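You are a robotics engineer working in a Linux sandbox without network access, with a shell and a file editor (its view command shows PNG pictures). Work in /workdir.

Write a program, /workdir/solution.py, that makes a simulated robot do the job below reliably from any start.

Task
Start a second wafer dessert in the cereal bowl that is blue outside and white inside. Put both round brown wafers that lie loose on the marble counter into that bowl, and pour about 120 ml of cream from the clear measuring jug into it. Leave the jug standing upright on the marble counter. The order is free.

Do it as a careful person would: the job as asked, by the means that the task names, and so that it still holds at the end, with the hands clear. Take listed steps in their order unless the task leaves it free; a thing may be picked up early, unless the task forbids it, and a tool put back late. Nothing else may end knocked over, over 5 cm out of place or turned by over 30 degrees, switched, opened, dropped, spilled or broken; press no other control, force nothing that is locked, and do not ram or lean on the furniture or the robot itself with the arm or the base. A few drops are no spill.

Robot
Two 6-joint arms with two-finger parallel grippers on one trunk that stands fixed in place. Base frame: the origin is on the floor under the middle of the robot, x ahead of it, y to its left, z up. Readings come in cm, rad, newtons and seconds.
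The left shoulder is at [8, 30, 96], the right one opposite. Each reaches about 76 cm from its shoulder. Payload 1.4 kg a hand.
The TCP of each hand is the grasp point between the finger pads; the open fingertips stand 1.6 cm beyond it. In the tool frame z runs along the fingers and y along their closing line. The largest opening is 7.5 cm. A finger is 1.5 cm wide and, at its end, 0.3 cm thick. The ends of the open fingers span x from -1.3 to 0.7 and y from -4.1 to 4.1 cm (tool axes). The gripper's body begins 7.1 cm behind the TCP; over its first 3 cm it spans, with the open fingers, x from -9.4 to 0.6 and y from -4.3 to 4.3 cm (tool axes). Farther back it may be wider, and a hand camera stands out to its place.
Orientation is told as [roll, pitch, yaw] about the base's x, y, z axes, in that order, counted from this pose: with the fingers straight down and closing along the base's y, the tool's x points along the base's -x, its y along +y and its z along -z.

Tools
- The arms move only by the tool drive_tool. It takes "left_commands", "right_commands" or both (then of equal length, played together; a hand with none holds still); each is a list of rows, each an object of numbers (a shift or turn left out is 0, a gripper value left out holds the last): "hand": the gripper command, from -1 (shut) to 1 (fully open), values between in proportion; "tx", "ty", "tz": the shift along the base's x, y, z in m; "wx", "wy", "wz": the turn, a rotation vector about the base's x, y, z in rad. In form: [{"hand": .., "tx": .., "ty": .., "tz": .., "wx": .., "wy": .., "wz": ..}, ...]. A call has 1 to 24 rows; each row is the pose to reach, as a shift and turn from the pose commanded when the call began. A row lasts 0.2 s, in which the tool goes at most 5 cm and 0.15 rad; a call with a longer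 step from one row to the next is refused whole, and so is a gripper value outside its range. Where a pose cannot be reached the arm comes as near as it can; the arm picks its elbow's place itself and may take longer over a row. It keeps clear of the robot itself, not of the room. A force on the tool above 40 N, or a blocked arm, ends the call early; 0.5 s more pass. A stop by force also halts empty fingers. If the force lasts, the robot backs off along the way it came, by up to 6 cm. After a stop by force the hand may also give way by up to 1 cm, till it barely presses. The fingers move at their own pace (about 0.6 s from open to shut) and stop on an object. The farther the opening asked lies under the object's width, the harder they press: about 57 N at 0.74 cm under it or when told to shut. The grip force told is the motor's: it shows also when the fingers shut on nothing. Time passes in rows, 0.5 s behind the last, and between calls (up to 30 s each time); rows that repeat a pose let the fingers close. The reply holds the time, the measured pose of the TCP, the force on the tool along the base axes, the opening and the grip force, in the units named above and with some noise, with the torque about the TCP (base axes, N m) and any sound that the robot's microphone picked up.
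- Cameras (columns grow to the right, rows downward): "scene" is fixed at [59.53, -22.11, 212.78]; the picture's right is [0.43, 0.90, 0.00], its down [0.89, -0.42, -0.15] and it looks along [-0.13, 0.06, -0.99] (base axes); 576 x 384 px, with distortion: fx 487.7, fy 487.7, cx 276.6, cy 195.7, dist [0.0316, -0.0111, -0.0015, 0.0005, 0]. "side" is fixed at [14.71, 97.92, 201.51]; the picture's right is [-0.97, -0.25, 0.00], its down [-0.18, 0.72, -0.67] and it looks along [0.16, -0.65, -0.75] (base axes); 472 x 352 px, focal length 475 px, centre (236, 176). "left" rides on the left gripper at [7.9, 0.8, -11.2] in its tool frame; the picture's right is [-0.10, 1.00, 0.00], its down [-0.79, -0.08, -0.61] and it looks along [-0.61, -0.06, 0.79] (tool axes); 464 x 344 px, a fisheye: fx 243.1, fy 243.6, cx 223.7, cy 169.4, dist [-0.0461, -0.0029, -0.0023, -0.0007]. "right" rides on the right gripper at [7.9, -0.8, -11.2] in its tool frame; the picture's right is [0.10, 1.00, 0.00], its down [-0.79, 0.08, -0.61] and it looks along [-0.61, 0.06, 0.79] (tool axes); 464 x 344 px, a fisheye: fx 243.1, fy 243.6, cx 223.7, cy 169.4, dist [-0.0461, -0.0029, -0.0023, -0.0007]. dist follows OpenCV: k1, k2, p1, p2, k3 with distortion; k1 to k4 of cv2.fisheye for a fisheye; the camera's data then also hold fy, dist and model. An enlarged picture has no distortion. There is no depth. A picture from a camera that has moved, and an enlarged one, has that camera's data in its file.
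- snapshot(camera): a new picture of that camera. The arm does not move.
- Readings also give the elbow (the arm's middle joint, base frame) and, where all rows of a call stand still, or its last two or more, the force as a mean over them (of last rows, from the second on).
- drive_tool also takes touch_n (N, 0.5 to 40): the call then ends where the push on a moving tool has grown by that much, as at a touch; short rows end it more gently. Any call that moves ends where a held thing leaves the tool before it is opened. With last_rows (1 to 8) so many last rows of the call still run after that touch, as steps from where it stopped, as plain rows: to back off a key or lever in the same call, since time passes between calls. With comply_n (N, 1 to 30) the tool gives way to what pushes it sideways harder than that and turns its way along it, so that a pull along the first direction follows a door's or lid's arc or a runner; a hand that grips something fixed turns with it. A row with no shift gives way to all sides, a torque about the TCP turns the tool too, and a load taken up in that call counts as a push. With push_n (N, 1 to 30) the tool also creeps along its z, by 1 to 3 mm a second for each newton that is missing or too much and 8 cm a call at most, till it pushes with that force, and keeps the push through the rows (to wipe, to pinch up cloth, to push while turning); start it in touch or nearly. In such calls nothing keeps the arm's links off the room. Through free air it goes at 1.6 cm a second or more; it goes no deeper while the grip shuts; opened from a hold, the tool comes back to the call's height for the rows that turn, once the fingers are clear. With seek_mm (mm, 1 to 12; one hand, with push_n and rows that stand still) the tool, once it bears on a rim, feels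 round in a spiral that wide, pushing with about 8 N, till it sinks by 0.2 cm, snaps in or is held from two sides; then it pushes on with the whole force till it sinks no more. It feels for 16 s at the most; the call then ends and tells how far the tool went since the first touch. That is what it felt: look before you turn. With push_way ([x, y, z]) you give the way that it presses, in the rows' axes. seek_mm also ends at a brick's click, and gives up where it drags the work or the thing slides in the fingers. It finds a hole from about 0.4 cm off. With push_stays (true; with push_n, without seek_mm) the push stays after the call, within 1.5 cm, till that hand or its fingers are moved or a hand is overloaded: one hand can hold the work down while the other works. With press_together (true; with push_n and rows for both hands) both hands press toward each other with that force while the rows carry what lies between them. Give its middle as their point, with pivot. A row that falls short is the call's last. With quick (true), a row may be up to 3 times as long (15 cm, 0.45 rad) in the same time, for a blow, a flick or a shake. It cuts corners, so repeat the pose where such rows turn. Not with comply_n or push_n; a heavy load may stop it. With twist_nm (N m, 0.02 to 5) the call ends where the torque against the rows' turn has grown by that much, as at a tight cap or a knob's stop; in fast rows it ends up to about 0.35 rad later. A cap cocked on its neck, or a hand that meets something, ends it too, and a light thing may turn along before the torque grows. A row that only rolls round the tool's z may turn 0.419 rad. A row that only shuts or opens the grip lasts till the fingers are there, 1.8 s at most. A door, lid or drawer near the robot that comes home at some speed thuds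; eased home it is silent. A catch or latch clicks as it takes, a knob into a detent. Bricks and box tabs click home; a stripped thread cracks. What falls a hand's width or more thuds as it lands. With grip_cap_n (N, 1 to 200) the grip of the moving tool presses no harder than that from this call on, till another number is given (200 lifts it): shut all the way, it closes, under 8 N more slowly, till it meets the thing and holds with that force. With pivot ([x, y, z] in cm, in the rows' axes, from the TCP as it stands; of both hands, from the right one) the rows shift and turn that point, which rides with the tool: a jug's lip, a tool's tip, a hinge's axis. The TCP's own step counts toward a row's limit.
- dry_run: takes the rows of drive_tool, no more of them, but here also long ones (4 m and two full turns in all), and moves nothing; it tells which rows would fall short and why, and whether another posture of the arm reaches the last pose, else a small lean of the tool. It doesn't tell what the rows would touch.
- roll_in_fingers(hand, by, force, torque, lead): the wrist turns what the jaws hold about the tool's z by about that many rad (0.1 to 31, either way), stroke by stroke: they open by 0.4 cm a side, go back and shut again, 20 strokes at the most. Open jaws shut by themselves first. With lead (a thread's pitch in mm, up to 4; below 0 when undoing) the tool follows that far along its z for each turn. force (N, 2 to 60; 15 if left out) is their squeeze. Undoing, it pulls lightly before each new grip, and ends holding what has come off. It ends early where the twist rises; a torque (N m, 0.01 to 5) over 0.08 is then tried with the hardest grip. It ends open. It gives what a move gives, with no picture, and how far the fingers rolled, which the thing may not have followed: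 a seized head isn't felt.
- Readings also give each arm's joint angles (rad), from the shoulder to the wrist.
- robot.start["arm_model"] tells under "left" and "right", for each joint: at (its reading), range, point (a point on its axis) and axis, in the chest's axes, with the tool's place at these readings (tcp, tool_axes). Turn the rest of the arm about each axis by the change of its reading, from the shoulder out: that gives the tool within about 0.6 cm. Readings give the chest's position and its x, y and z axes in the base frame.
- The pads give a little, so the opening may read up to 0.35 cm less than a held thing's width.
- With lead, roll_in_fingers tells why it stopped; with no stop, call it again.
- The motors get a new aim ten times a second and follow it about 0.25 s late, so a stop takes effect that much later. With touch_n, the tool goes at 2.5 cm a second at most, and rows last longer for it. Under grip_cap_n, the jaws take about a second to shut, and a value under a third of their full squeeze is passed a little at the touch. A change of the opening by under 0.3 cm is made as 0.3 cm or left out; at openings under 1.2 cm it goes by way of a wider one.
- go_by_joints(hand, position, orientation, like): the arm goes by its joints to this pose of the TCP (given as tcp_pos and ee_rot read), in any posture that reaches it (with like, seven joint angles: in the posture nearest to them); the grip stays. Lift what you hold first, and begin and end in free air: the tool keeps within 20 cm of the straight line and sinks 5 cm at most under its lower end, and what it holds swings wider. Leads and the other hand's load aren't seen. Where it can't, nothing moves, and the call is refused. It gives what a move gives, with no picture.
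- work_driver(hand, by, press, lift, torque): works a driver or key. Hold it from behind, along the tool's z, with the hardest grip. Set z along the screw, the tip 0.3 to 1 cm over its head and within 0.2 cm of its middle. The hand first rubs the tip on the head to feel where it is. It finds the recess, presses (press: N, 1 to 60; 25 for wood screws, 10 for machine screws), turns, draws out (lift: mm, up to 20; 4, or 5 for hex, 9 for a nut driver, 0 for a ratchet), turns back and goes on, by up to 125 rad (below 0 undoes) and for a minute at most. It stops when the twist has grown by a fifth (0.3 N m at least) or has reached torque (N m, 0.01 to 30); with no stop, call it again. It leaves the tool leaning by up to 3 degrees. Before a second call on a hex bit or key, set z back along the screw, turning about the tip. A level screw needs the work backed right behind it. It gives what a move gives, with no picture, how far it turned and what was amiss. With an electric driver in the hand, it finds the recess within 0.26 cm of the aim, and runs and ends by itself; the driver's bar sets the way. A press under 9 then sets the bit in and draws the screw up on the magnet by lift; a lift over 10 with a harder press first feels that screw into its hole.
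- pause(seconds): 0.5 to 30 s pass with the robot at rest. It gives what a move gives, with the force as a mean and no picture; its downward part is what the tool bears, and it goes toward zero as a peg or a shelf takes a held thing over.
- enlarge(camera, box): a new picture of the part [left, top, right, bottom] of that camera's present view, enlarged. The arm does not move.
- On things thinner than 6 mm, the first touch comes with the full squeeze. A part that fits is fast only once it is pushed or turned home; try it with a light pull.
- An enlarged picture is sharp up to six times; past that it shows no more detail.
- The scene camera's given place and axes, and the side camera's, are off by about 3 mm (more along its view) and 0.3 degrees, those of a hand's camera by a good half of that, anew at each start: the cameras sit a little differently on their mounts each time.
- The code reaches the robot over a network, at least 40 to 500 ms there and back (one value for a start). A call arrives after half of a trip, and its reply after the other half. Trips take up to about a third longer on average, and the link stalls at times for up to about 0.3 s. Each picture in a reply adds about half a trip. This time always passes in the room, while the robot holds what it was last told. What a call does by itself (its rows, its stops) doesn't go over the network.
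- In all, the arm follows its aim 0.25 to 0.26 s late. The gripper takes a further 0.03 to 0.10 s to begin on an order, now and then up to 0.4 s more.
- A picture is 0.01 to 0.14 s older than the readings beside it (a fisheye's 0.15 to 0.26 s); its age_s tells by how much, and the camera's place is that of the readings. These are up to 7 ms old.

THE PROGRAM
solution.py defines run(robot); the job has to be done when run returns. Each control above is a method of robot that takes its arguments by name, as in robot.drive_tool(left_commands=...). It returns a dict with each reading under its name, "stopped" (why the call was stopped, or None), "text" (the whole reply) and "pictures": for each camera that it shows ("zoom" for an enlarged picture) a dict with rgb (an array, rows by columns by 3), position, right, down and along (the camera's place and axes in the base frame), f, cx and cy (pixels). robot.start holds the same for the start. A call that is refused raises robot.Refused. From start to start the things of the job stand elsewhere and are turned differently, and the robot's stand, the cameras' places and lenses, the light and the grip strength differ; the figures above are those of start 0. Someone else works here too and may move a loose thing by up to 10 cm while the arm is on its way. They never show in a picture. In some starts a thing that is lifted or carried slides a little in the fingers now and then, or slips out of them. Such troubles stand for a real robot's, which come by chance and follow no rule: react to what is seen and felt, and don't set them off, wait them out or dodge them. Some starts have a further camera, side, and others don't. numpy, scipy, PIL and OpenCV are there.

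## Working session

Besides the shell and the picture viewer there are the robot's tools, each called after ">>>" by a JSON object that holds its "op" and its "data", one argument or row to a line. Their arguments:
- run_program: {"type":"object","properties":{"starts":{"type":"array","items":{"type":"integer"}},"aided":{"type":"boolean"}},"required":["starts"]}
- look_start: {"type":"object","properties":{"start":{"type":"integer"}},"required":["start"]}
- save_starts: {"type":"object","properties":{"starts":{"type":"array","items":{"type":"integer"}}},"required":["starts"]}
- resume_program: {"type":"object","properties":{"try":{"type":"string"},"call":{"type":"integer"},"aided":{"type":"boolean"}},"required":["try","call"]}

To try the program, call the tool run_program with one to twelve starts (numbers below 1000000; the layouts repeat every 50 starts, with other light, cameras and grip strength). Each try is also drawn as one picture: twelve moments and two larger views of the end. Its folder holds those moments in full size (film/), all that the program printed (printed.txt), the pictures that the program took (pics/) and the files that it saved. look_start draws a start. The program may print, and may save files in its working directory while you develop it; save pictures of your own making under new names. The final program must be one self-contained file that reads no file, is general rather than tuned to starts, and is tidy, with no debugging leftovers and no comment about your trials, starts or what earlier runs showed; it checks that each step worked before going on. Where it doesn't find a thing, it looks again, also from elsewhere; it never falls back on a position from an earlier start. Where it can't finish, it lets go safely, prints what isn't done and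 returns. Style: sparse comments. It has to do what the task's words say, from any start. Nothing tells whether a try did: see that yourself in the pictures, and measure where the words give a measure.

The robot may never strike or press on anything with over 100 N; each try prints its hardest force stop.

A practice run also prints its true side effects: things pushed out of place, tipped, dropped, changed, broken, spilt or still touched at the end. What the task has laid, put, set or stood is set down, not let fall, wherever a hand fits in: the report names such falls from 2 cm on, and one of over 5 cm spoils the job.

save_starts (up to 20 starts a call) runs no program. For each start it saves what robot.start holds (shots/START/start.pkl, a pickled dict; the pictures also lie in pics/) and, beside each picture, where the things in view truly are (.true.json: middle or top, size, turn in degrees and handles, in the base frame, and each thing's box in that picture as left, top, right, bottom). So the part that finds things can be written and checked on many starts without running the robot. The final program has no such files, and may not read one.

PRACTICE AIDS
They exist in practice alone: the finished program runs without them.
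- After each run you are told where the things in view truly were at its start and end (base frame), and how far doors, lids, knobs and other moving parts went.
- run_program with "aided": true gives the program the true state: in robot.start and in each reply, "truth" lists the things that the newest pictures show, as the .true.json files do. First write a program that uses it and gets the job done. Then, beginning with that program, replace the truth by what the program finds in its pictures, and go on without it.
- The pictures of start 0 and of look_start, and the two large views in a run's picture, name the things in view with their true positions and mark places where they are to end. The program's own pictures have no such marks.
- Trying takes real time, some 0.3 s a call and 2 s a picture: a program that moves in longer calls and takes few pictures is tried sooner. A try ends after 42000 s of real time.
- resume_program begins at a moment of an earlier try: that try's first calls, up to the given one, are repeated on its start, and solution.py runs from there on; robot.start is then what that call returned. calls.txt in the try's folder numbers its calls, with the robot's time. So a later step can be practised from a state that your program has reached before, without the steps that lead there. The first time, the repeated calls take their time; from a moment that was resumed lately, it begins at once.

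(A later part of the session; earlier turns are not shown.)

```bash
cd /workdir; cat src/d_scene.py src/e_wafer.py src/f_jug.py
```

```text
def apart(points, others):
    return cKDTree(others).query(points)[0].min()


class Scene:
    """Where the things stand, and the hands' ways among them."""

    def __init__(self, rig):
        self.rig, self.arms = rig, list(rig.arms.values())
        self.bowl = self.jug = None
        self.wafers, self.brown, self.cream = [], np.zeros((0, 3)), np.nan
        self.front, self.setbacks, self.chance = np.inf, 0, np.random.default_rng(0)

    def things(self):
        bodies = ((self.bowl, BOWL_BODY), (self.jug, JUG_BODY))
        return np.vstack([np.zeros((0, 3))] + [pose(body) for pose, body in bodies if pose])

    def merits(self, arm, paths, opening, things=None, least_room=0.3):
        """How well each path suits the arm, by its slack in the joints and its room. Setbacks give others a chance."""
        poses = [pose for path in paths for pose in path]
        slack = arm.chain.solve(poses)[1].reshape(len(paths), -1).min(1)
        room = clearance(poses, opening, self.things() if things is None else things).reshape(len(paths), -1).min(1)
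        merits = 6 * np.minimum(slack, 0.28) + 1.5 * np.minimum(room, 2.0) - 5 * (room < 0.3)
        merits += 0.4 * np.clip(self.setbacks - 1, 0, 3) * self.chance.random(len(paths))
        return np.where((slack > 0.0) & (room > least_room), merits, -np.inf)

    def park(self, arm):
        goal = Pose([26, 42 * arm.sign, 110], aim(0.3 * arm.sign, rad(30)))
        if arm.pose.off(goal)[0] > 5:
            arm.travel(goal, self.things())

    def cameras(self):
        """The scene camera, then others, each brought to where it overlooks the counter."""
        yield from (name for name in ("scene", "side") if name in self.rig.seen)
        for arm in self.arms:
            arm.travel(Pose([36, 18 * arm.sign, 112], aim(0, rad(32))), self.things(), 7.5)
            yield arm.side
            self.park(arm)

    def locate(self, camera, view, candidates, measure):
        for place in candidates(view):
            close = self.rig.close_look(camera, place + 8 * UP, 11)
            pose, share = measure(close, place)
            note("locate", camera, measure.__name__, pose.p, np.degrees(pose.yaw), share)
            if share > (0.72 if from_hand(close) else 0.5):
                return pose, close
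        return None, None

    def find_bowl(self, camera="scene", view=None):
        bowl, close = self.locate(camera, view or self.rig.look(camera), bowl_candidates, fit_bowl)
        if bowl:
            self.bowl = bowl
            self.brown, (level, sure, _) = brown_in_bowl(close, self.bowl), bowl_level(close, self.bowl)
            self.cream = calm_cream(level) if sure > 0.2 and camera == "scene" else np.nan
            note("calm", level, sure)
        return bool(bowl)

    @property
    def wafers_in_bowl(self):
        return len(self.brown) * 0.2 ** 2 / (np.pi * WAFER[1][0] ** 2)

    def survey(self, wafers_due):
        """Finds the bowl, the jug and, if any are due, loose wafers."""
        for arm in self.arms:
            self.park(arm)
        has_bowl, jug, self.wafers = False, None, []
        for camera in self.cameras():
            view = self.rig.look(camera)
            has_bowl = has_bowl or self.find_bowl(camera, view)
            jug = jug or self.locate(camera, view, jug_candidates, fit_jug)[0]
            self.jug = jug or self.jug
            self.wafers = self.wafers or wafer_candidates(view)
            if has_bowl and jug:
                self.wafers = [place for place in self.wafers if gap(place, self.bowl.p) > 6.5]
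                if self.wafers or not wafers_due or self.wafers_in_bowl > 1.6:
                    break
        for arm in self.arms:
            self.park(arm)
        note("survey", self.wafers, self.wafers_in_bowl)
        if not (has_bowl and jug):
            raise Trouble("the upright jug isn't found" if has_bowl else "the bowl isn't found")
        self.front = min(self.front, jug.p[0], *(place[0] for place in self.wafers))

    def sight(self, arm, outline, expected, spread, search):
        """A thing's pose among the arm's own readings, each edge's share that shows, and the hand camera's view."""
        eye = (arm.pose * self.rig.mounts[arm.side]).p
        points = np.vstack([edge.points for edge in outline(expected.inverse()(eye))])
        view = self.rig.close_look(arm.side, expected(points), search + 0.5)
        pose, shares = fit(view, outline, expected, spread, search)
        note("sight", outline.__name__, pose.p, pose.p - expected.p, np.degrees(turn_of(pose.R @ expected.R.T)), np.array(shares))
        return pose, shares, view


FINGERTIP = np.array([0.6, 0, 1.6])
WAFER_OPENING = 4.8
RELEASE_OPENING = 3.8
WAFER_GRIP = 5


def pinch(point, azimuth, pitch):
    """The hand with the low corners of its fingertips at the two sides of a wafer on point."""
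    R, beyond = aim(azimuth, pitch), np.interp(pitch, rad([36, 51]), [-0.08, 0.45])
    return Pose(point - R @ FINGERTIP + beyond * heading(azimuth), R)


def above(hand, height):
    back = backed(hand, 0.7 * height)
    return back.moved((height + hand.p[2] - back.p[2]) * UP)


def over_rim(hand):
    back = backed(hand, 4.0)
    return back.moved((BOWL_RIM + 3.2 - back.p[2]) * UP)


def plan_pick(scene, arm, place, best_pitch=rad(33)):
    """The merit, azimuth and pitch of the arm's best pinch at place."""
    options = [(azimuth, pitch) for azimuth in rad(np.arange(-90, 91, 10)) for pitch in rad(np.r_[25:46:5, 48, 51])]
    paths = [[above(pinch(place, *option), height) for height in (0, 3, 6)] for option in options]
    merits = scene.merits(arm, paths, WAFER_OPENING, least_room=-0.5) - [4 * abs(pitch - best_pitch) for _, pitch in options]
    return merits.max(), *options[merits.argmax()]


def plan_release(scene, arm, held_pitch):
    """The merit and the pose, in the bowl's frame, of the best way to lay the wafer on a free spot."""
    hands, costs = [], []
    for azimuth in rad(np.arange(-90, 91, 15)):
        for ahead, aside in ((-3.0, 0), (-1.6, 0), (1.0, -1.5), (1.0, 1.5), (2.4, 0)):
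            spot = about_z(azimuth) @ [ahead, aside, BOWL_INSIDE[0][0]]
            taken = np.sum(gap(scene.brown, spot) < 1.4) > 10
            for pitch in rad(np.arange(20, 71, 5)):
                for drop in (0.4, 0.9, 1.4, 2.0, 3.0, 3.8):
                    drop = max(drop, 0.8 * taken + 0.3, 1.4 * abs(np.sin(pitch - held_pitch)) + 0.2) + 0.7 * (ahead < -2)
                    hands.append(pinch(spot + min(drop, 3.8) * UP, azimuth, pitch))
                    costs.append(1.5 * drop + 2 * (drop > 1.5) + 2 * (drop > 2.5) + taken)
    paths = [[scene.bowl * hand, scene.bowl * over_rim(hand)] for hand in hands]
    merits = scene.merits(arm, paths, RELEASE_OPENING) - costs
    return merits.max(), hands[merits.argmax()] if merits.max() > -np.inf else None


def plan_relay(scene, arm, held_pitch):
    """Where the arm can set the wafer down for the other one, which reaches into the bowl."""
    other, plans = next(each for each in scene.arms if each is not arm), []
    for place in (np.array([scene.front + x, y, COUNTER]) for x in (1, 5) for y in range(-12, 13, 4)):
        if gap(scene.things(), place).min() > 4 and all(gap(wafer, place) > 6 for wafer in scene.wafers):
            merit, azimuth, pitch = plan_pick(scene, arm, place, held_pitch)
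            plans.append((merit + plan_pick(scene, other, place)[0], pinch(place, azimuth, pitch)))
    if all(plan[0] == -np.inf for plan in plans) or not plan_release(scene, other, rad(35))[1]:
        raise Trouble("no hand can take the wafer to the bowl")
    return max(plans, key=lambda plan: plan[0])[1]


class WaferMove:
    """Lays one wafer into the bowl, or within reach of the hand that can do so."""

    def __init__(self, scene, place):
        self.scene, self.wafer, plans = scene, Pose(place), []
        for arm in scene.arms:
            merit, azimuth, pitch = plan_pick(scene, arm, place)
            if merit > -np.inf:
                more, release = plan_release(scene, arm, pitch)
                plans.append((merit + max(more, -30), arm, azimuth, pitch, release))
        note("plan", [(p[0], p[1].side, *np.degrees(p[2:4])) for p in plans])
        if not plans:
            raise Trouble("no hand reaches the wafer")
        _, self.arm, self.azimuth, self.pitch, self.release = max(plans, key=lambda plan: plan[0])
        self.hand = pinch(np.zeros(3), self.azimuth, self.pitch)
        self.relay = None if self.release else plan_relay(scene, self.arm, self.pitch)

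    def held(self):
        return 1.9 < self.arm.width < 3.3

    def sight(self, spread, search):
        self.wafer, shares, _ = self.scene.sight(self.arm, wafer_outline, self.wafer, spread, search)
        if np.mean(shares) < 0.4:
            raise Trouble("the wafer isn't where it was seen")

    def touch_down(self):
        """Sets the fingertips on the counter again and again, till they stand at the wafer's middle."""
        arm = self.arm
        arm.settle((self.wafer * self.hand).moved(0.8 * UP - 0.15 * heading(self.azimuth)), 0.2)
        hover = arm.aimed
        for tolerance in (0.12, 0.14, 0.17, 0.2, 0.3):
            stops = [arm.aimed] + [hover.moved(height * UP) for height in (1.0, -2.6, -1.9)]
            if not arm.command([pose for a, b in zip(stops, stops[1:]) for pose in line(a, b, 0.6)]):
                break
            self.sight([2, 2, 2, 0.02, 0.02, 1e-3], 0.8)
            ahead, aside, up = ((self.wafer * self.hand).p - arm.pose.p) @ about_z(self.azimuth)
            # A wafer that seems to lie over the fingertips has been judged too near.
            ahead += 0.5 * up
            note("miss", ahead, aside, up, arm.lead)
            if abs(ahead) < tolerance and abs(aside) < 0.55:
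                return
            hover = hover.moved(about_z(self.azimuth) @ [ahead, aside, 0])
        raise Trouble("the fingertips don't get to the wafer's middle")

    def pick(self):
        arm, hand = self.arm, self.hand
        arm.travel(self.wafer * above(hand, 6), self.scene.things(), WAFER_OPENING)
        for height, near, search in ((6, 0.8, 3.0), (2, 0.25, 1.0)):
            arm.settle(self.wafer * above(hand, height), near)
            self.sight(FROM_HAND, search)
        self.touch_down()
        arm.grip(0, grip_cap_n=WAFER_GRIP)
        note("shut", arm.width, arm.read("finger_force"))
        if self.held():
            arm.glide(arm.pose.moved(2.5 * UP), (self.wafer * above(hand, 3)).moved(2 * UP), step=0.8)
        if not self.held():
            raise Trouble("the wafer isn't held")

    def reach_bowl(self):
        """Brings the wafer over the bowl. Gives the bowl as the hand sees it, or None."""
        bowl = self.scene.bowl
        self.arm.travel(bowl * over_rim(self.release), self.scene.things())
        for search in (3.5, 1.0):
            bowl, shares, _ = self.scene.sight(self.arm, bowl_from_aside, bowl, FROM_HAND, search)
            if np.mean(shares) < 0.55 or gap(bowl.p, self.scene.bowl.p) > 4:
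                return None
            if search > 1:
                self.arm.settle(bowl * over_rim(self.release), 0.4)
        return bowl

    def lay(self):
        arm = self.arm
        for _ in range(3):
            bowl = self.reach_bowl()
            if bowl:
                break
            arm.travel(self.wafer * above(self.hand, 10), self.scene.things())
            self.scene.find_bowl()
            self.release = plan_release(self.scene, arm, self.pitch)[1]
            if not self.release:
                break
        if not bowl:
            raise Trouble("the bowl isn't where the hand can reach into it")
        goal = bowl * self.release
        arm.settle(goal.moved(1.8 * UP), 0.3, tries=2)
        arm.settle(goal, 0.3, tries=2, step=0.5)
        note("low", arm.pose.p - goal.p, arm.width, self.release(FINGERTIP), np.degrees(np.arccos(-goal.R[2, 2])))
        if not self.held():
            raise Trouble("the wafer has slipped out")
        arm.grip(RELEASE_OPENING)
        arm.glide(arm.pose.moved(2 * UP), bowl * over_rim(self.release), step=1.2)

    def set_down(self, hand):
        if self.held():
            self.arm.travel(above(hand, 3), self.scene.things())
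            self.arm.settle(hand, 0.4, step=0.5)
        self.arm.grip(WAFER_OPENING)
        self.arm.glide(above(self.arm.pose, 5))

    def run(self):
        """Tells whether the wafer has got into the bowl."""
        try:
            self.pick()
            if self.relay:
                self.set_down(self.relay)
            else:
                self.lay()
        except Trouble:
            self.set_down(self.wafer * self.hand)
            raise
        return not self.relay


RIM_OPENING = 4.5
RIM_GRIP = 25
BAR_OPENING = 3.6
CARRY_HEIGHT = 3.0
HEADROOM = 1.6
JUG_FARTHEST = 62.0
JUG_LOWER = JUG_BODY[(JUG_BODY[:, 2] < 11) & (JUG_BODY[:, 0] < 6)]


def by_handle(pitch):
    """The hand in the jug's frame, with the handle's bar between its fingertips."""
    y, z = (np.interp(pitch, rad([62, 70, 77]), part) for part in ([-0.8, -0.4, -0.1], [7.3, 7.4, 8.0]))
    return Pose([JUG_BAR, y, z], aim(np.pi / 2, pitch))


def before_handle(hand):
    """Far enough back and up for the hand's camera to look down on the cream."""
    back = backed(hand, 7.0)
    return back.moved((11.0 - back(HAND_CAMERA)[2]) * UP)


def by_rim(a, way, pitch):
    """The hand in the jug's frame, with the wall between its fingertips."""
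    return Pose(ring(5.8, JUG_RIM - 0.4, a), aim(a + way * np.pi / 2, pitch))


def over_jug(hand):
    return backed(hand, 5).moved(4 * UP)


def pouring(bowl, azimuth, tilt):
    """The jug's pose at this tilt, low and clear of the counter and of the bowl."""
    short = np.interp(tilt, rad([0, 32]), [9.5, 2.8])
    past_rim = BOWL_RIM + 0.4 + (7.45 - short + 0.85 / np.cos(tilt)) / np.tan(tilt + 0.066)
    past_counter = CARRY_HEIGHT + JUG_RIM * np.cos(tilt) - 2.1 * np.sin(tilt)
    R = tipped(azimuth, tilt)
    height = max(past_rim, past_counter, BOWL_RIM + 2.8) + np.interp(tilt, rad([0, 40]), [0, HEADROOM])
    return Pose(bowl - short * heading(azimuth) + height * UP - R @ JUG_LIP, R)


def round_bowl(bowl, a, b):
    """Upright poses from a to b that keep their distance from the bowl."""
    swing, by = wrap(bearing(b.p - bowl) - bearing(a.p - bowl)), wrap(b.yaw - a.yaw)
    poses = []
    for share in np.linspace(0, 1, 2 + int(max(norm(b.p - a.p) / 1.5, abs(by) / 0.06))):
        p = bowl + heading(bearing(a.p - bowl) + swing * share) * (gap(a.p, bowl) * (1 - share) + gap(b.p, bowl) * share)
        poses.append(Pose([*p[:2], a.p[2] + (b.p[2] - a.p[2]) * share], about_z(a.yaw + by * share)))
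    return poses


def plan_pour(scene):
    """The arm, grasp and spout azimuth for the pour, and how the jug has to stand for that grasp."""
    bowl, plans = scene.bowl(BOWL_BODY), []
    room = min(2, apart(scene.jug(JUG_BODY), bowl) - 0.1)
    azimuths = rad(np.arange(30, 116, 5))
    nearer = min(0, max(JUG_FARTHEST, scene.front + 5) - scene.jug.p[0])
    stands = [scene.jug.moved([nearer * bool(shift or by), shift, 0], rad(by) * UP)
              for shift in (0, 4, 8, -4) for by in range(-180, 180, 10)]
    stands = [jug for jug in stands if np.sin(jug.yaw) < 0.3 and apart(jug(JUG_BODY), bowl) > room]
    effort = np.array([1.5 * (shift + by > 0.01) + 0.15 * shift + 0.4 * by for shift, by in map(scene.jug.off, stands)])
    for arm in scene.arms:
        # The farther out the jug is held, the more the arm sags.
        reach = np.array([gap(pouring(scene.bowl.p, azimuth, rad(55))([0, 0, 4]), arm.chain.points[1]) for azimuth in azimuths])
        strain = 0.2 * np.maximum(reach - 52, 0) + 0.5 * np.abs(azimuths - rad(85))
        for pitch in rad([62, 70, 77]):
            hand = by_handle(pitch)
            paths = [[pouring(scene.bowl.p, azimuth, rad(tilt)) * hand for tilt in (0, 25, 45, 60, 78)] for azimuth in azimuths]
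            pours = scene.merits(arm, paths, 1.0, bowl) - strain
            paths = [[jug * hand, jug * backed(hand, 4), jug * before_handle(hand), (jug * hand).moved(4 * UP)] for jug in stands]
            picks = scene.merits(arm, paths, BAR_OPENING, bowl) - effort
            plans.append((pours.max() + picks.max() - pitch, arm, hand, azimuths[pours.argmax()], stands[picks.argmax()]))
    note("pour plans", [(p[0], p[1].side, np.degrees(p[3]), np.degrees(p[4].yaw), p[4].p[1] - scene.jug.p[1]) for p in plans])
    merit, *plan = max(plans, key=lambda plan: plan[0])
    if merit == -np.inf:
        raise Trouble("no hand can pour from the jug into the bowl")
    return plan


def plan_swivel(scene, goal):
    """The arm, its pinch on the jug's rim, and the jug's poses while it is turned toward goal."""
    bowl, short, plans = scene.bowl(BOWL_BODY), wrap(goal.yaw - scene.jug.yaw), []
    room = min(1.5, apart(scene.jug(JUG_BODY), bowl) - 0.1)
    hands = [by_rim(rad(side * a), way, rad(pitch)) for a in range(30, 151, 15) for side in (1, -1)
             for way in (1, -1) for pitch in range(15, 61, 9)]
    cramped = np.array([[abs(hand.p[0]) > 4.5] for hand in hands])
    for by in (short, short - np.copysign(2 * np.pi, short)):
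        shares = np.linspace(0, 1, 2 + int(abs(by) / rad(15)))
        early = np.minimum(shares * max(1, abs(by) / rad(45)), 1)
        jugs = [scene.jug.moved((goal.p - scene.jug.p) * [first, share, 0], UP * by * share) for first, share in zip(early, shares)]
        if min(apart(jug(JUG_BODY), bowl) for jug in jugs) < room:
            continue
        paths = [[jug * hand, jug * over_jug(hand)] for hand in hands for jug in jugs]
        # Other things stand on the counter's far side, so the hand keeps to the near one.
        depth = hand_at([path[0] for path in paths], RIM_OPENING)[0][..., 0].max(1) - scene.jug.p[0]
        for arm in scene.arms:
            merits = scene.merits(arm, paths, RIM_OPENING, bowl) - np.where(depth > 10, np.inf, 0.1 * np.maximum(depth - 4, 0))
            merits = np.minimum.accumulate(merits.reshape(len(hands), -1), axis=1) - cramped
            merits = (merits + 5 * shares - abs(by) + 1.5 * (shares == 1))[:, 1:]
            i, j = np.unravel_index(merits.argmax(), merits.shape)
            plans.append((merits[i, j], arm, hands[i], jugs[:j + 2]))
    note("strokes", [(p[0], p[1].side, p[2].p, np.degrees(np.arccos(-p[2].R[2, 2])), np.degrees(p[3][-1].yaw)) for p in plans])
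    if all(plan[0] == -np.inf for plan in plans):
        raise Trouble("the jug can't be turned")
    return max(plans, key=lambda plan: plan[0])[1:]


def swivel(scene, goal):
    """Turns the jug on the counter by its rim, so that its handle can be taken."""
    arm, hand, jugs = plan_swivel(scene, goal)
    jug = scene.jug
    arm.travel(jug * over_jug(hand), scene.things(), RIM_OPENING)
    for hover, near, search in ((over_jug(hand), 0.8, 3.0), (hand.moved(3.2 * UP), 0.4, 1.2)):
        arm.settle(jug * hover, near)
        jug, shares, _ = scene.sight(arm, jug_top, jug, FROM_HAND, search)
        if np.mean(shares) < 0.45:
            raise Trouble("the jug isn't where it was seen")
    try:
        for height in (2.4, 1.0, 0):
            arm.settle(jug * hand.moved(height * UP), 0.35, tries=2)
        slack = arm.lead
        arm.grip(0, grip_cap_n=RIM_GRIP)
        note("rim", arm.width, arm.read("finger_force"))
        held = scene.jug.inverse() * arm.pose
        way = [pose for a, b in zip(jugs, jugs[1:]) for pose in line(a * held, b * held, 0.7, 0.07)]
        for i in range(0, len(way), 6):
            if not 0.1 < arm.width < 1.5:
                raise Trouble("the jug's rim isn't held")
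            reached = arm.follow(way[i:i + 6])
            note("stroke", arm.pose.p - way[i:i + 6][-1].p, np.degrees(turn_of(arm.pose.R @ way[i:i + 6][-1].R.T)), arm.width, arm.lead)
            scene.jug = arm.pose * held.inverse()
            if not reached:
                break
        arm.command(line(arm.aimed, arm.pose.plus(slack), 0.5, 0.04))
    finally:
        arm.grip(RIM_OPENING)
        arm.glide(arm.pose.moved(3.5 * UP), over_jug(arm.pose), step=1.2)
```

```bash
cd /workdir; cat src/g_pour.py src/h_job.py
```

```text
PORTION = 120
SHORTFALL = 13
LOAD_SAG = np.array([0, -0.06, 0])
ONSET = rad(3.2)


class Portion:
    """What has gone into the bowl, by three measures."""

    def __init__(self, scene):
        self.scene, self.full, self.metered, self.lost = scene, None, 0.0, 0.0

    def begin(self, volume):
        self.full, self.metered, self.lost = self.full or volume, self.poured, np.nan
        return self.metered

    def jug_holds(self, volume):
        self.lost = (self.full or volume) - volume

    @property
    def poured(self):
        shown = self.scene.cream if abs(self.scene.cream - self.metered) < 50 else np.nan
        if np.isnan(shown) and not np.isnan(self.lost):
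            return self.lost
        return np.nanmedian([self.metered, self.lost, shown])

    @property
    def due(self):
        return self.poured < PORTION - SHORTFALL


class Meter:
    """Follows the amount while it runs: by the bowl's level where the jug's level or its tilt bear that out."""

    def __init__(self, amount):
        self.amount, self.rate = amount, 0.0
        self.history, self.offsets, self.calm_offset = [], np.full(2, amount), None

    def in_bowl(self, level, ragged, expected):
        """Stirred cream has a ragged edge that lies farther in than the smooth one of calm cream."""
        stirred, calm = stirred_cream(level), calm_cream(level)
        if level > 1.3 and (abs(stirred - expected) - abs(calm - expected)) / 12 > 3 * np.log(ragged / 0.0105 + 1e-3):
            if self.calm_offset is None:
                self.calm_offset = np.clip(0.8 * (expected - calm), -12, 12)
            return calm + self.calm_offset
        return stirred

    def update(self, clock, edge, by_jug, by_tilt):
        own = np.array([by_jug, by_tilt])
        guesses = np.r_[own + self.offsets, self.amount + self.rate * (clock - self.history[-1][0] if self.history else 0)]
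        amount = np.nanmedian(guesses)
        seen = self.in_bowl(*edge, amount) if edge else np.nan
        if seen > 0 and np.nanmin(np.abs(seen - guesses)) < 25:
            amount = seen
            self.offsets += 0.5 * np.nan_to_num(seen - guesses[:2])
        self.history.append((clock, amount))
        if len(self.history) > 3:
            times, amounts = np.transpose(self.history[-4:])
            rate, self.amount = np.polyfit(times - clock, amounts, 1)
            self.rate = np.clip(rate, 0, 15)
        note("P", "B", seen, "J T F", guesses, "->", amount, "=", self.amount, "rate", self.rate)


class Pour:
    """Takes the jug by its handle, pours from it and stands it back.

    The soft wrist leans more than it reads. That sag, about the jug's heading, is taken from the cream's surface.
    """

    def __init__(self, scene, portion, arm, hand, azimuth):
        self.scene, self.rig, self.portion = scene, scene.rig, portion
        self.arm, self.hand, self.azimuth = arm, hand, azimuth
        self.grip, self.sag, self.slope = hand.inverse(), np.zeros(3), 0.0
        self.bowl_shows, self.stops = True, 0
        self.stand = self.offset = self.slack = self.volume = None

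    @staticmethod
    def frame(jug):
        return about_z(bearing(jug.R[:, 1]) - np.pi / 2)

    @property
    def jug(self):
        tool = self.arm.pose
        return tool.moved(rotation=self.frame(tool * self.grip) @ self.sag) * self.grip

    @property
    def bowl(self):
        return self.scene.bowl.p + self.offset

    def tool(self, jug):
        return (jug * self.grip.inverse()).moved(rotation=-self.frame(jug) @ self.sag)

    def level(self, up, gain=1.0):
        """Corrects the sag by the true upward way in the jug's frame."""
        self.sag = self.sag + gain * np.cross(self.jug.R @ up, UP) @ self.frame(self.jug)

    def held(self):
        return 0.6 < self.arm.width < 1.5

    def check_hold(self, goal):
        if not self.held():
            raise Trouble("the jug has slipped out")
        if np.any(self.arm.pose.off(goal) > (4.5, 0.2)):
            raise Trouble("the jug doesn't follow its way")

    def go(self, jugs, swing=0.04):
        for i in range(0, len(jugs), 4):
            stops = [self.tool(jug) for jug in jugs[i:i + 4]]
            try:
                self.arm.glide(*stops, step=1.0, swing=swing)
            except Sagged:
                self.stops += 1
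                if self.stops > 5 or not self.held():
                    raise
                continue
            note("go", self.arm.pose.p - stops[-1].p, np.degrees(turn_of(self.arm.pose.R @ stops[-1].R.T)), self.arm.width, self.arm.lead[:3], lag(self.arm))
            self.check_hold(stops[-1])

    def sight(self, expected, search):
        jug, shares, view = self.scene.sight(self.arm, jug_from_aside, expected, [2, 2, 2, 0.07, 0.07, 0.06], search)
        if np.mean(shares[:3]) < 0.4:
            raise Trouble("the jug isn't where it was seen")
        return jug, view

    def measure(self, expected, search):
        """Finds the standing jug from before its handle and reads what it holds."""
        jug, view = self.sight(expected, search)
        self.volume, sure = standing_volume(view, jug)
        note("U", self.volume, sure, "POURED", (self.portion.full or self.volume) - self.volume)
        if sure < 0.08:
            raise Trouble("the cream in the jug doesn't show")
        self.portion.jug_holds(self.volume)
        return jug

    def take(self, jug):
        arm, hand = self.arm, self.hand
        arm.settle(jug * backed(hand, 4.2), 0.3)
        jug, _ = self.sight(jug, 1.0)
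        for back in (3.0, 1.5, 0):
            arm.settle(jug * backed(hand, back), 0.35, tries=2, step=0.7)
            note("approach", back, jug.inverse()(arm.pose.p) - backed(hand, back).p)
        self.grip = arm.pose.inverse() * self.sight(jug, 1.0)[0]
        self.level(UP)
        self.stand, self.slack = self.jug, (arm.lead, self.sag)
        self.offset = self.stand.p - self.scene.jug.p
        arm.grip(0, grip_cap_n=200)
        note("bar", arm.width, arm.read("finger_force"), "offset", self.offset, "sag", np.degrees(self.sag))
        if not self.held() or not self.check_grip() or norm(self.grip.inverse().p - hand.p) > 1.5:
            raise Trouble("the jug's handle isn't held well")

    def check_grip(self):
        """Measures how the jug sits in the fingers. Gives the view, or None if the jug doesn't show well."""
        jug = self.arm.pose * self.grip
        view = self.rig.close_look(self.arm.side, jug(JUG_LOWER), 1)
        for search in (0.8, 2.5):
            found, shares = fit(view, jug_in_hand, jug, [1, 1, 1, 0.06, 0.06, 0.06], search)
            note("grip", (found.inverse() * self.arm.pose).p, np.degrees(turn_of(found.R.T @ jug.R)), np.array(shares))
            if np.mean(shares[:3]) > 0.5:
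                self.grip = self.arm.pose.inverse() * found
                return view

    def check_bowl(self):
        before = self.scene.bowl
        self.scene.find_bowl()
        if gap(before.p, self.scene.bowl.p) > 1.5:
            raise Trouble("the bowl has been moved")

    def lift(self):
        self.sag = self.sag + LOAD_SAG
        goal = self.stand.moved(CARRY_HEIGHT * UP)
        for _ in range(8):
            self.go([self.jug.toward(goal, 0.8)])
            if self.jug.p[2] > goal.p[2] - 1.0 or self.stops:
                return
        raise Trouble("the jug doesn't come off the counter")

    def read_jug(self, volume, span, lean, gain, running=False):
        """What the tilted jug holds, by the hand camera. Running cream slopes toward the lip."""
        view = self.check_grip()
        if not view:
            return np.nan
        expected = turn([0, self.slope, 0]) @ self.jug.R[2]
        up, volume, sure = gauge(view, self.arm.pose * self.grip, expected, volume, span, lean)
        note("J", np.degrees(self.jug.lean), np.degrees(np.arccos(up[2])), np.degrees(up[1]), volume, sure, "slope", np.degrees(self.slope))
        if sure < 0.08:
            return np.nan
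        if running:
            self.slope += gain * np.cross(expected, up)[1]
        else:
            self.level(up, gain)
        return volume

    def read_bowl(self):
        """The cream's edge in the bowl, by the scene camera, as long as the arm doesn't hide it."""
        if not self.bowl_shows:
            return None
        view = self.rig.close_look("scene", self.scene.bowl.p + 4 * UP, 8.5)
        bowl, share = fit_bowl(view, self.scene.bowl.p)
        if share < 0.3 or gap(bowl.p, self.scene.bowl.p) > 1.5:
            self.bowl_shows = False
            self.check_bowl()
            return None
        level, sure, ragged = bowl_level(view, bowl)
        note("B", level, "%.2f/%.0f" % (sure, 1000 * ragged), share, bowl.p)
        return (level, ragged) if sure > 0.09 else None

    def tilt_by(self, step):
        """Small steps use up the headroom, so that the shoulder needn't rise."""
        arm, jug = self.arm, self.jug
        now, then = (pouring(self.bowl, self.azimuth, jug.lean + by) for by in (0, step))
        if step > rad(2) or jug.p[2] < now.p[2] - HEADROOM - 0.6:
            arm.glide(self.tool(then), step=1.0, swing=0.03)
        else:
            way = self.tool(now).way_to(self.tool(then))
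            way[:3] = (way[:3] + 0.3 * (now(JUG_LIP) - jug(JUG_LIP))) * [1, 1, 0]
            arm.creep(way)
        note("tilt", np.degrees(step), np.degrees(self.jug.lean), "lip", self.jug(JUG_LIP) - self.bowl, "dz", self.jug.p[2] - then.p[2], "sag", np.degrees(self.sag), "lead", arm.lead[2], lag(arm))
        self.check_hold(self.tool(then))

    def meter(self):
        """Tilts the jug by small steps till the portion is in the bowl."""
        brim = brimming_tilt(self.volume)
        tilts = np.linspace(0, brim - rad(9), 17)
        self.go([pouring(self.bowl, self.azimuth, tilt) for tilt in tilts[1:]])
        if self.arm.lost_lead is not None:
            self.go([pouring(self.bowl, self.azimuth, tilts[-1])])
        self.read_jug(self.volume - 12, 0.2, 0.1, 1.0)
        before = self.portion.begin(self.volume)
        limit = brimming_tilt(self.volume + before - PORTION) + ONSET + rad(4)
        meter, dry = Meter(before), []
        for _ in range(70):
            wanted = np.interp(PORTION - meter.amount, [15, 60], [3.5, 7.0])
            self.tilt_by(max(0.5 * (brim + rad(1) - self.jug.lean), rad(np.clip(0.085 * (2 * wanted - meter.rate), 0, 0.9))))
            left = self.read_jug(self.volume - 12 + before - meter.amount, 0.6, 0.03, 0.3, meter.amount > before + 12)
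            if left > 0 and self.jug.lean < brim + rad(1.5):
                dry.append(left)
            up = tipped(0, self.jug.lean - ONSET)[2]
            meter.update(self.rig.state["clock"], self.read_bowl(), 0.88 * (np.median(dry or [self.volume - 12]) - left),
                         max(0, self.volume - cream_volume(up, JUG_LIP @ up)))
            self.portion.metered = meter.amount
            if meter.amount + 1.6 * meter.rate > PORTION - 1 or self.jug.lean > limit:
                break

    def right_jug(self):
        if self.jug.lean > 0.2:
            self.go([pouring(self.bowl, self.azimuth, tilt) for tilt in np.arange(0, self.jug.lean - 0.05, 0.07)[::-1]], 0.075)

    def carry_back(self):
        ahead, aside, _ = self.stand.p - self.bowl
        clear = np.sqrt(max(14.0 ** 2 - ahead ** 2, aside ** 2))
        goal = self.stand.moved([0, np.copysign(clear, aside) - aside, CARRY_HEIGHT])
        self.check_grip()
        self.go(round_bowl(self.bowl, self.jug.moved((goal.p - self.jug.p)[2] * UP), goal))

    def lower(self):
        self.check_grip()
        place = Pose([*self.jug.p[:2], self.stand.p[2]], self.frame(self.jug))
        self.go([place.moved(1.5 * UP)])
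        lead, self.sag = self.slack
        goal = self.tool(place)
        self.arm.command(line(self.arm.aimed, goal.plus(lead), 0.5, 0.02))
        for _ in range(3):
            note("down", self.arm.pose.p - goal.p, np.degrees(turn_of(self.arm.pose.R @ goal.R.T)))
            if self.arm.pose.p[2] > goal.p[2] + 0.3:
                self.arm.glide(goal, step=0.4, swing=0.02)

    def put_back(self):
        for stage in (self.right_jug, self.carry_back, self.lower):
            for _ in range(3):
                self.stops = 0
                try:
                    if self.held():
                        stage()
                    break
                except Trouble as trouble:
                    print(f"While the jug is put back, {trouble}.")

    def let_go(self):
        jug = self.arm.pose * self.grip
        self.arm.grip(BAR_OPENING)
        self.arm.glide(backed(self.arm.pose, 4), jug * before_handle(self.hand), step=1.0)
        return jug

    def run(self):
        start = self.scene.jug * before_handle(self.hand)
        self.arm.travel(start, self.scene.things(), BAR_OPENING)
        self.arm.settle(start, 0.9)
        jug, lifted = self.measure(self.scene.jug, 3.0), False
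        before = self.volume
        if not self.portion.due:
            return
        try:
            self.take(jug)
            self.check_bowl()
            lifted = True
            self.lift()
            self.check_grip()
            self.go(round_bowl(self.bowl, self.stand.moved(CARRY_HEIGHT * UP), pouring(self.bowl, self.azimuth, 0)))
            self.check_grip()
            self.check_bowl()
            self.meter()
        finally:
            if lifted:
                self.put_back()
            jug = self.let_go()
        self.measure(jug, 2.0)
        if self.volume > before - 5:
            raise Trouble("no cream has run")


class Job:
    def __init__(self, robot):
        self.scene = Scene(Rig(robot))
        self.portion = Portion(self.scene)
        self.laid, self.jug_stands = 0, False

    def raise_hands(self):
        for arm in self.scene.arms:
            clear = arm.pose.moved([-3, 0, 0])
            arm.glide(clear, clear.moved(max(0, COUNTER + 10 - clear.p[2]) * UP), step=3.0)
        return True

    def survey(self, wafers_due):
        self.jug_stands = False
        self.scene.survey(wafers_due)
        self.jug_stands = True
        note("state", self.laid, self.portion.poured, [self.portion.metered, self.portion.lost, self.scene.cream])

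    def lay_wafers(self):
        scene = self.scene
        self.survey(wafers_due=self.laid < 2)
        if not scene.wafers or self.laid >= 2 and scene.wafers_in_bowl > 1.6:
            self.laid = max(self.laid, round(scene.wafers_in_bowl))
            return True
        self.laid += WaferMove(scene, scene.wafers[scene.setbacks % len(scene.wafers)]).run()
        return False

    def pour_cream(self):
        scene = self.scene
        self.survey(wafers_due=False)
        if not self.portion.due:
            return True
        arm, hand, azimuth, stand = plan_pour(scene)
        self.jug_stands = False
        if max(stand.off(scene.jug)) > 0.01:
            swivel(scene, stand)
        else:
            Pour(scene, self.portion, arm, hand, azimuth).run()
        return False

    def see_through(self, part, most):
        """Repeats a part of the job till it finds nothing left to do, or keeps failing in the same way."""
        failures = []
        for _ in range(most):
            self.scene.setbacks = len(failures)
            try:
                if part():
                    return
                failures = []
            except Trouble as trouble:
                print(f"A step failed: {trouble}.")
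                failures.append(str(trouble))
                if failures.count(str(trouble)) == 5:
                    return

    def work(self):
        for part, most in ((self.raise_hands, 2), (self.lay_wafers, 14), (self.pour_cream, 14)):
            self.see_through(part, most)
        if self.laid < 2:
            print(f"Not done: only {self.laid} of the two wafers got into the bowl.")
        if abs(self.portion.poured - PORTION) > 20:
            print(f"Not done: the bowl holds about {self.portion.poured:.0f} ml of cream.")
        if not self.jug_stands:
            print("Not confirmed: that the jug stands upright on the counter.")


def run(robot):
    Job(robot).work()
```

```bash
cd /workdir; awk '{n=substr($1,2)+0; if (n>=88 && n<=150) print}' runs/041_start78/log.txt | cut -c1-230 | head -90; grep "pour plans" runs/041_start78/log.txt
```

```text
#88 t132 sight jug_from_aside [ 53.72 -16.42  91.55] [-0.08 -0.18  0.23] [-0.95 -0.03 -0.24] [1.   1.   1.   1.   0.88 0.8 ]
#89 t133 approach 3.00 [-0.18  0.13  0.13]
#90 t134 approach 1.50 [-0.03 -0.29 -0.15]
#92 t136 approach 0 [0.15 0.27 0.5 ]
#93 t136 sight jug_from_aside [ 53.52 -16.18  91.18] [-0.2   0.24 -0.37] [ 0.01 -0.02  1.25] [1.   1.   1.   1.   0.75 0.6 ]
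#94 t138 bar 0.96 55.7 offset [-0.24  0.07  1.41] sag [-1.66  1.46  0.  ]
#95 t138 grip [ 9.5  -0.51  7.84] [-1.21  1.96 -1.32] [0.8  0.75 0.75 0.9  0.94]
#97 t138 locate scene fit_bowl [46.83  7.74 90.  ] 0.00 1.00
#97 t138 calm 0.80 0.22
#98 t140       TRUE jug [52.60 -16.00 97.50] yaw -154.00 tilt 4
#98 t140 go [-0.34  0.38 -1.98] [1.26 3.29 0.15] 0.96 [ 0.28 -0.18  0.76] dq[  1 -22   5] q2 0.700
#99 t142       TRUE jug [52.20 -15.90 97.70] yaw -154.00 tilt 5
#99 t142 go [-0.51  0.25 -1.86] [2.13 3.03 0.62] 0.96 [ 0.79 -0.43  2.62] dq[-17 -22 -34] q2 0.705
#100 t144 go [-0.48  0.43 -1.82] [2.43 2.86 0.25] 0.96 [ 1.27 -0.86  4.44] dq[-29 -27 -80] q2 0.705
#101 t146       TRUE jug [52.30 -16.00 98.00] yaw -155.00 tilt 5
#101 t146 go [-0.21  0.34 -1.5 ] [1.8  1.96 0.19] 0.96 [ 1.48 -1.2   5.94] dq[ -34  -40 -106] q2 0.703
#102 t148       TRUE jug [52.80 -16.50 99.80] yaw -155.00 tilt 3
#102 t148 go [ 0.03 -0.17  0.06] [-0.11  0.03 -0.26] 0.96 [ 1.45 -1.03  5.88] dq[ -30  -40 -108] q2 0.695
#103 t148 grip [ 9.49 -0.46  7.81] [0.27 0.6  0.45] [0.85 0.75 0.82 0.87 0.91]
#104 t151 TEXT 12 stopped stops so far: 1 | stopped in row 12 (left hand): the arm was blocked; the commanded pose is now the measured one
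#104 t151       TRUE jug [49.80 -15.20 97.60] yaw -145.00 tilt 6
#105 t155       TRUE jug [49.30 -15.20 101.10] yaw -132.00 tilt 6
#105 t155 go [ 0.67 -0.86  0.55] [-0.89 -2.93 -2.08] 0.97 [ 0.78 -0.17  5.33] dq[-47 -13 -87] q2 0.651
#106 t157       TRUE jug [46.70 -12.60 101.70] yaw -118.00 tilt 5
#106 t157 go [ 0.13 -0.26  1.27] [-1.77 -1.34 -0.57] 0.97 [0.65 0.09 4.06] dq[-34 -20 -56] q2 0.658
#107 t159       TRUE jug [45.30 -10.60 101.30] yaw -104.00 tilt 4
#107 t159 go [ 0.29 -0.55  0.71] [-1.89 -0.51 -0.32] 0.97 [0.37 0.64 3.35] dq[-38  -9 -29] q2 0.763
#108 t161       TRUE jug [44.60 -9.60 101.10] yaw -100.00 tilt 5
#108 t161 go [-0.03 -0.15  0.37] [-0.52 -0.19  0.22] 0.97 [0.4  0.79 2.98] dq[-42   7 -32] q2 0.791
#109 t161 grip [ 9.47 -0.53  7.85] [-1.13 -0.37 -1.38] [0.8  0.75 0.75 1.   0.88]
#111 t161 locate scene fit_bowl [46.83  7.74 90.  ] 0.00 1.00
#111 t161 calm 0.80 0.19
#112 t166       TRUE jug [44.30 -8.20 101.60] yaw -101.00 tilt 4
#112 t166 go [-0.26  0.31 -0.87] [1.57 0.05 0.4 ] 0.97 [0.66 0.48 3.85] dq[-38 -28 -25] q2 0.611
#113 t169       TRUE jug [44.70 -6.70 103.40] yaw -101.00 tilt 15
#113 t169 go [-0.02  0.24 -0.21] [1.38 0.25 0.46] 0.97 [0.68 0.24 4.06] dq[-39 -20 -52] q2 0.463
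#114 t172       TRUE jug [45.00 -5.20 105.00] yaw -101.00 tilt 26
#114 t172 go [ 0.06  0.09 -0.23] [1.02 0.33 0.4 ] 0.97 [0.62 0.15 4.29] dq[-38 -15 -73] q2 0.321
#115 t175       TRUE jug [45.00 -5.10 104.90] yaw -101.00 tilt 37
#115 t175 go [ 0.1   0.12 -0.27] [0.82 0.23 0.29] 0.97 [0.52 0.03 4.56] dq[-34 -16 -87] q2 0.234
#116 t175 grip [ 9.52 -0.56  7.76] [0.07 0.2  0.07] [0.82 0.75 0.75 0.73 0.94]
#116 t175 J 42.90 37.77 -0.11 391.37 0.27 slope 0.00
#117 t178       TRUE jug [44.80 -5.90 104.50] yaw -101.00 tilt 45
#117 t178 tilt 7.85 45.18 lip [-0.51 -2.69 13.75] dz -0.19 sag [-1.4   3.14  0.  ] lead 4.76 dq[-34 -13 -98] q2 0.202
#118 t178 grip [ 9.48 -0.55  7.79] [-0.01  0.07 -0.02] [0.85 0.75 0.82 0.9  1.  ]
#118 t178 J 45.25 43.68 -0.23 384.46 0.19 slope 0.00
#119 t178 B 0.88 0.17/13 0.92 [46.83  7.76 90.  ]
#119 t178 P B 0.00 J T F [0. 0. 0.] -> 0.00 = 0.00 rate 0.00
#120 t181       TRUE jug [44.80 -5.80 104.50] yaw -100.00 tilt 49
#120 t181 tilt 4.34 48.80 lip [-0.57 -2.71 13.1 ] dz -0.28 sag [-1.38  3.62  0.  ] lead 5.04 dq[ -31  -20 -100] q2 0.175
#121 t181 grip [ 9.51 -0.56  7.76] [ 0.01  0.02 -0.03] [0.82 0.75 0.75 0.87 0.97]
#121 t181 J 48.82 48.62 -0.10 384.63 0.16 slope 0.00
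#122 t181 B 0.88 0.17/15 0.94 [46.83  7.76 90.  ]
#122 t181 P B 0.00 J T F [-0.07  0.    0.  ] -> 0.00 = 0.00 rate 0.00
#123 t183       TRUE jug [45.00 -5.90 104.70] yaw -101.00 tilt 51
#123 t183 tilt 2.35 50.96 lip [-0.34 -2.87 12.92] dz -0.15 sag [-1.32  3.68  0.  ] lead 5.18 dq[ -39  -12 -105] q2 0.169
#124 t183 grip [ 9.54 -0.53  7.75] [0.27 0.2  0.22] [0.85 0.75 0.82 0.93 1.  ]
#124 t183 J 51.15 50.37 -0.40 380.09 0.21 slope 0.00
#125 t183 B 0.88 0.17/18 0.93 [46.83  7.76 90.  ]
#125 t183 P B 0.00 J T F [3.84 0.   0.  ] -> 0.00 = 0.00 rate 0.00
#126 t184 tilt 1.27 51.66 lip [-0.3  -2.9  12.66] dz -0.36 sag [-1.39  3.91  0.  ] lead 5.17 dq[ -37   -5 -121] q2 0.169
#127 t184 grip [ 9.54 -0.59  7.78] [-0.14 -0.15 -0.32] [0.82 0.75 0.75 0.87 1.  ]
#127 t184 J 51.52 50.89 -0.49 378.98 0.21 slope 0.00
#128 t184 B 0.88 0.17/19 0.94 [46.83  7.75 90.  ]
#128 t184 P B 0.00 J T F [2.9 0.  0. ] -> 0.00 = 0.00 rate 0.00
#129 t186 TEXT 2 stopped stops so far: 2 | stopped in row 2 (left hand): the arm was blocked; the commanded pose is now the measured one
#129 t186       TRUE jug [44.00 -5.20 101.70] yaw -95.00 tilt 49
#130 t188       TRUE jug [44.60 -5.10 104.10] yaw -101.00 tilt 34
#130 t188 go [-0.29  0.77 -0.06] [-1.84  0.62  0.03] 0.97 [ 0.6  -0.58  5.23] dq[-22 -45 -91] q2 0.246
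#131 t190       TRUE jug [44.70 -8.50 102.50] yaw -102.00 tilt 18
#131 t190 go [-0.16 -0.33  0.75] [-2.36 -1.02 -0.56] 0.97 [ 0.76 -0.25  4.48] dq[-19 -53 -51] q2 0.469
#132 t193       TRUE jug [44.60 -10.00 100.40] yaw -102.00 tilt 2
#132 t193 go [-0.01 -0.42  0.77] [-2.16 -0.36 -0.34] 0.97 [0.77 0.17 3.71] dq[-22 -40 -35] q2 0.698
#133 t193 grip [ 9.47 -0.51  7.88] [-0.25 -0.42 -0.04] [0.8  0.75 0.75 1.   1.  ]
#134 t196       TRUE jug [45.20 -11.80 99.80] yaw -112.00 tilt 2
#134 t196 go [-0.28  0.24 -0.13] [ 1.02 -0.37  0.14] 0.97 [ 1.05 -0.07  3.84] dq[-17 -53 -28] q2 0.677
#135 t199       TRUE jug [46.80 -13.50 99.10] yaw -125.00 tilt 4
#135 t199 go [-0.32  0.32 -0.54] [1.31 1.37 0.5 ] 0.97 [ 1.37 -0.39  4.38] dq[-23 -40 -62] q2 0.651
#136 t202       TRUE jug [49.20 -14.80 98.90] yaw -138.00 tilt 5
#136 t202 go [-0.05  0.43 -0.58] [1.15 1.08 0.47] 0.97 [ 1.41 -0.82  4.96] dq[-21 -49 -74] q2 0.648
#137 t204       TRUE jug [51.60 -16.10 98.80] yaw -150.00 tilt 6
#137 t204 go [-0.17  0.13 -0.57] [0.96 1.25 0.91] 0.97 [ 1.58 -0.95  5.53] dq[-20 -62 -79] q2 0.705
#138 t206       TRUE jug [52.60 -16.50 99.50] yaw -155.00 tilt 5
#138 t206 go [0.07 0.06 0.04] [ 0.25  0.34 -0.06] 0.97 [ 1.51 -1.01  5.48] dq[-20 -57 -90] q2 0.730
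#139 t206 grip [ 9.5  -0.39  7.77] [0.18 0.72 0.79] [0.82 0.75 0.75 1.   0.97]
#140 t208       TRUE jug [52.70 -16.40 97.60] yaw -155.00 tilt 4
#140 t208 go [ 0.18  0.04 -0.3 ] [-0.11 -0.09 -0.28] 0.97 [ 1.33 -1.05  5.78] dq[-31 -50 -85] q2 0.716
#141 t212       TRUE jug [52.90 -16.70 97.30] yaw -155.00 tilt 0
#141 t212 down [ 0.21 -0.3   0.11] [-0.7  -0.34  0.16]
#141 t212 down [ 0.21 -0.3   0.11] [-0.7  -0.34  0.16]
#65 t92 pour plans [[6.52 left 80.00 -161.26 0.00] [6.38 left 80.00 -161.26 0.00] [4.86 left 80.00 -171.26 0.00] [6.23 right 100.00 -131.26 0.00] [6.13 right 95.00 -131.26 0.00] [4.52 right 90.00 -121.26 0.00]]
#83 t121 pour plans [[8.23 left 80.00 -155.32 0.00] [8.09 left 80.00 -155.32 0.00] [6.50 left 80.00 -155.32 0.00] [6.51 right 100.00 -135.32 0.00] [6.34 right 95.00 -125.32 0.00] [4.73 right 90.00 -115.32 0.00]]
#148 t223 pour plans [[8.23 left 80.00 -154.00 0.00] [8.09 left 80.00 -154.00 0.00] [6.51 left 80.00 -154.00 0.00] [6.51 right 100.00 -134.00 0.00] [6.34 right 95.00 -124.00 0.00] [4.80 right 90.00 -124.00 0.00]]
```

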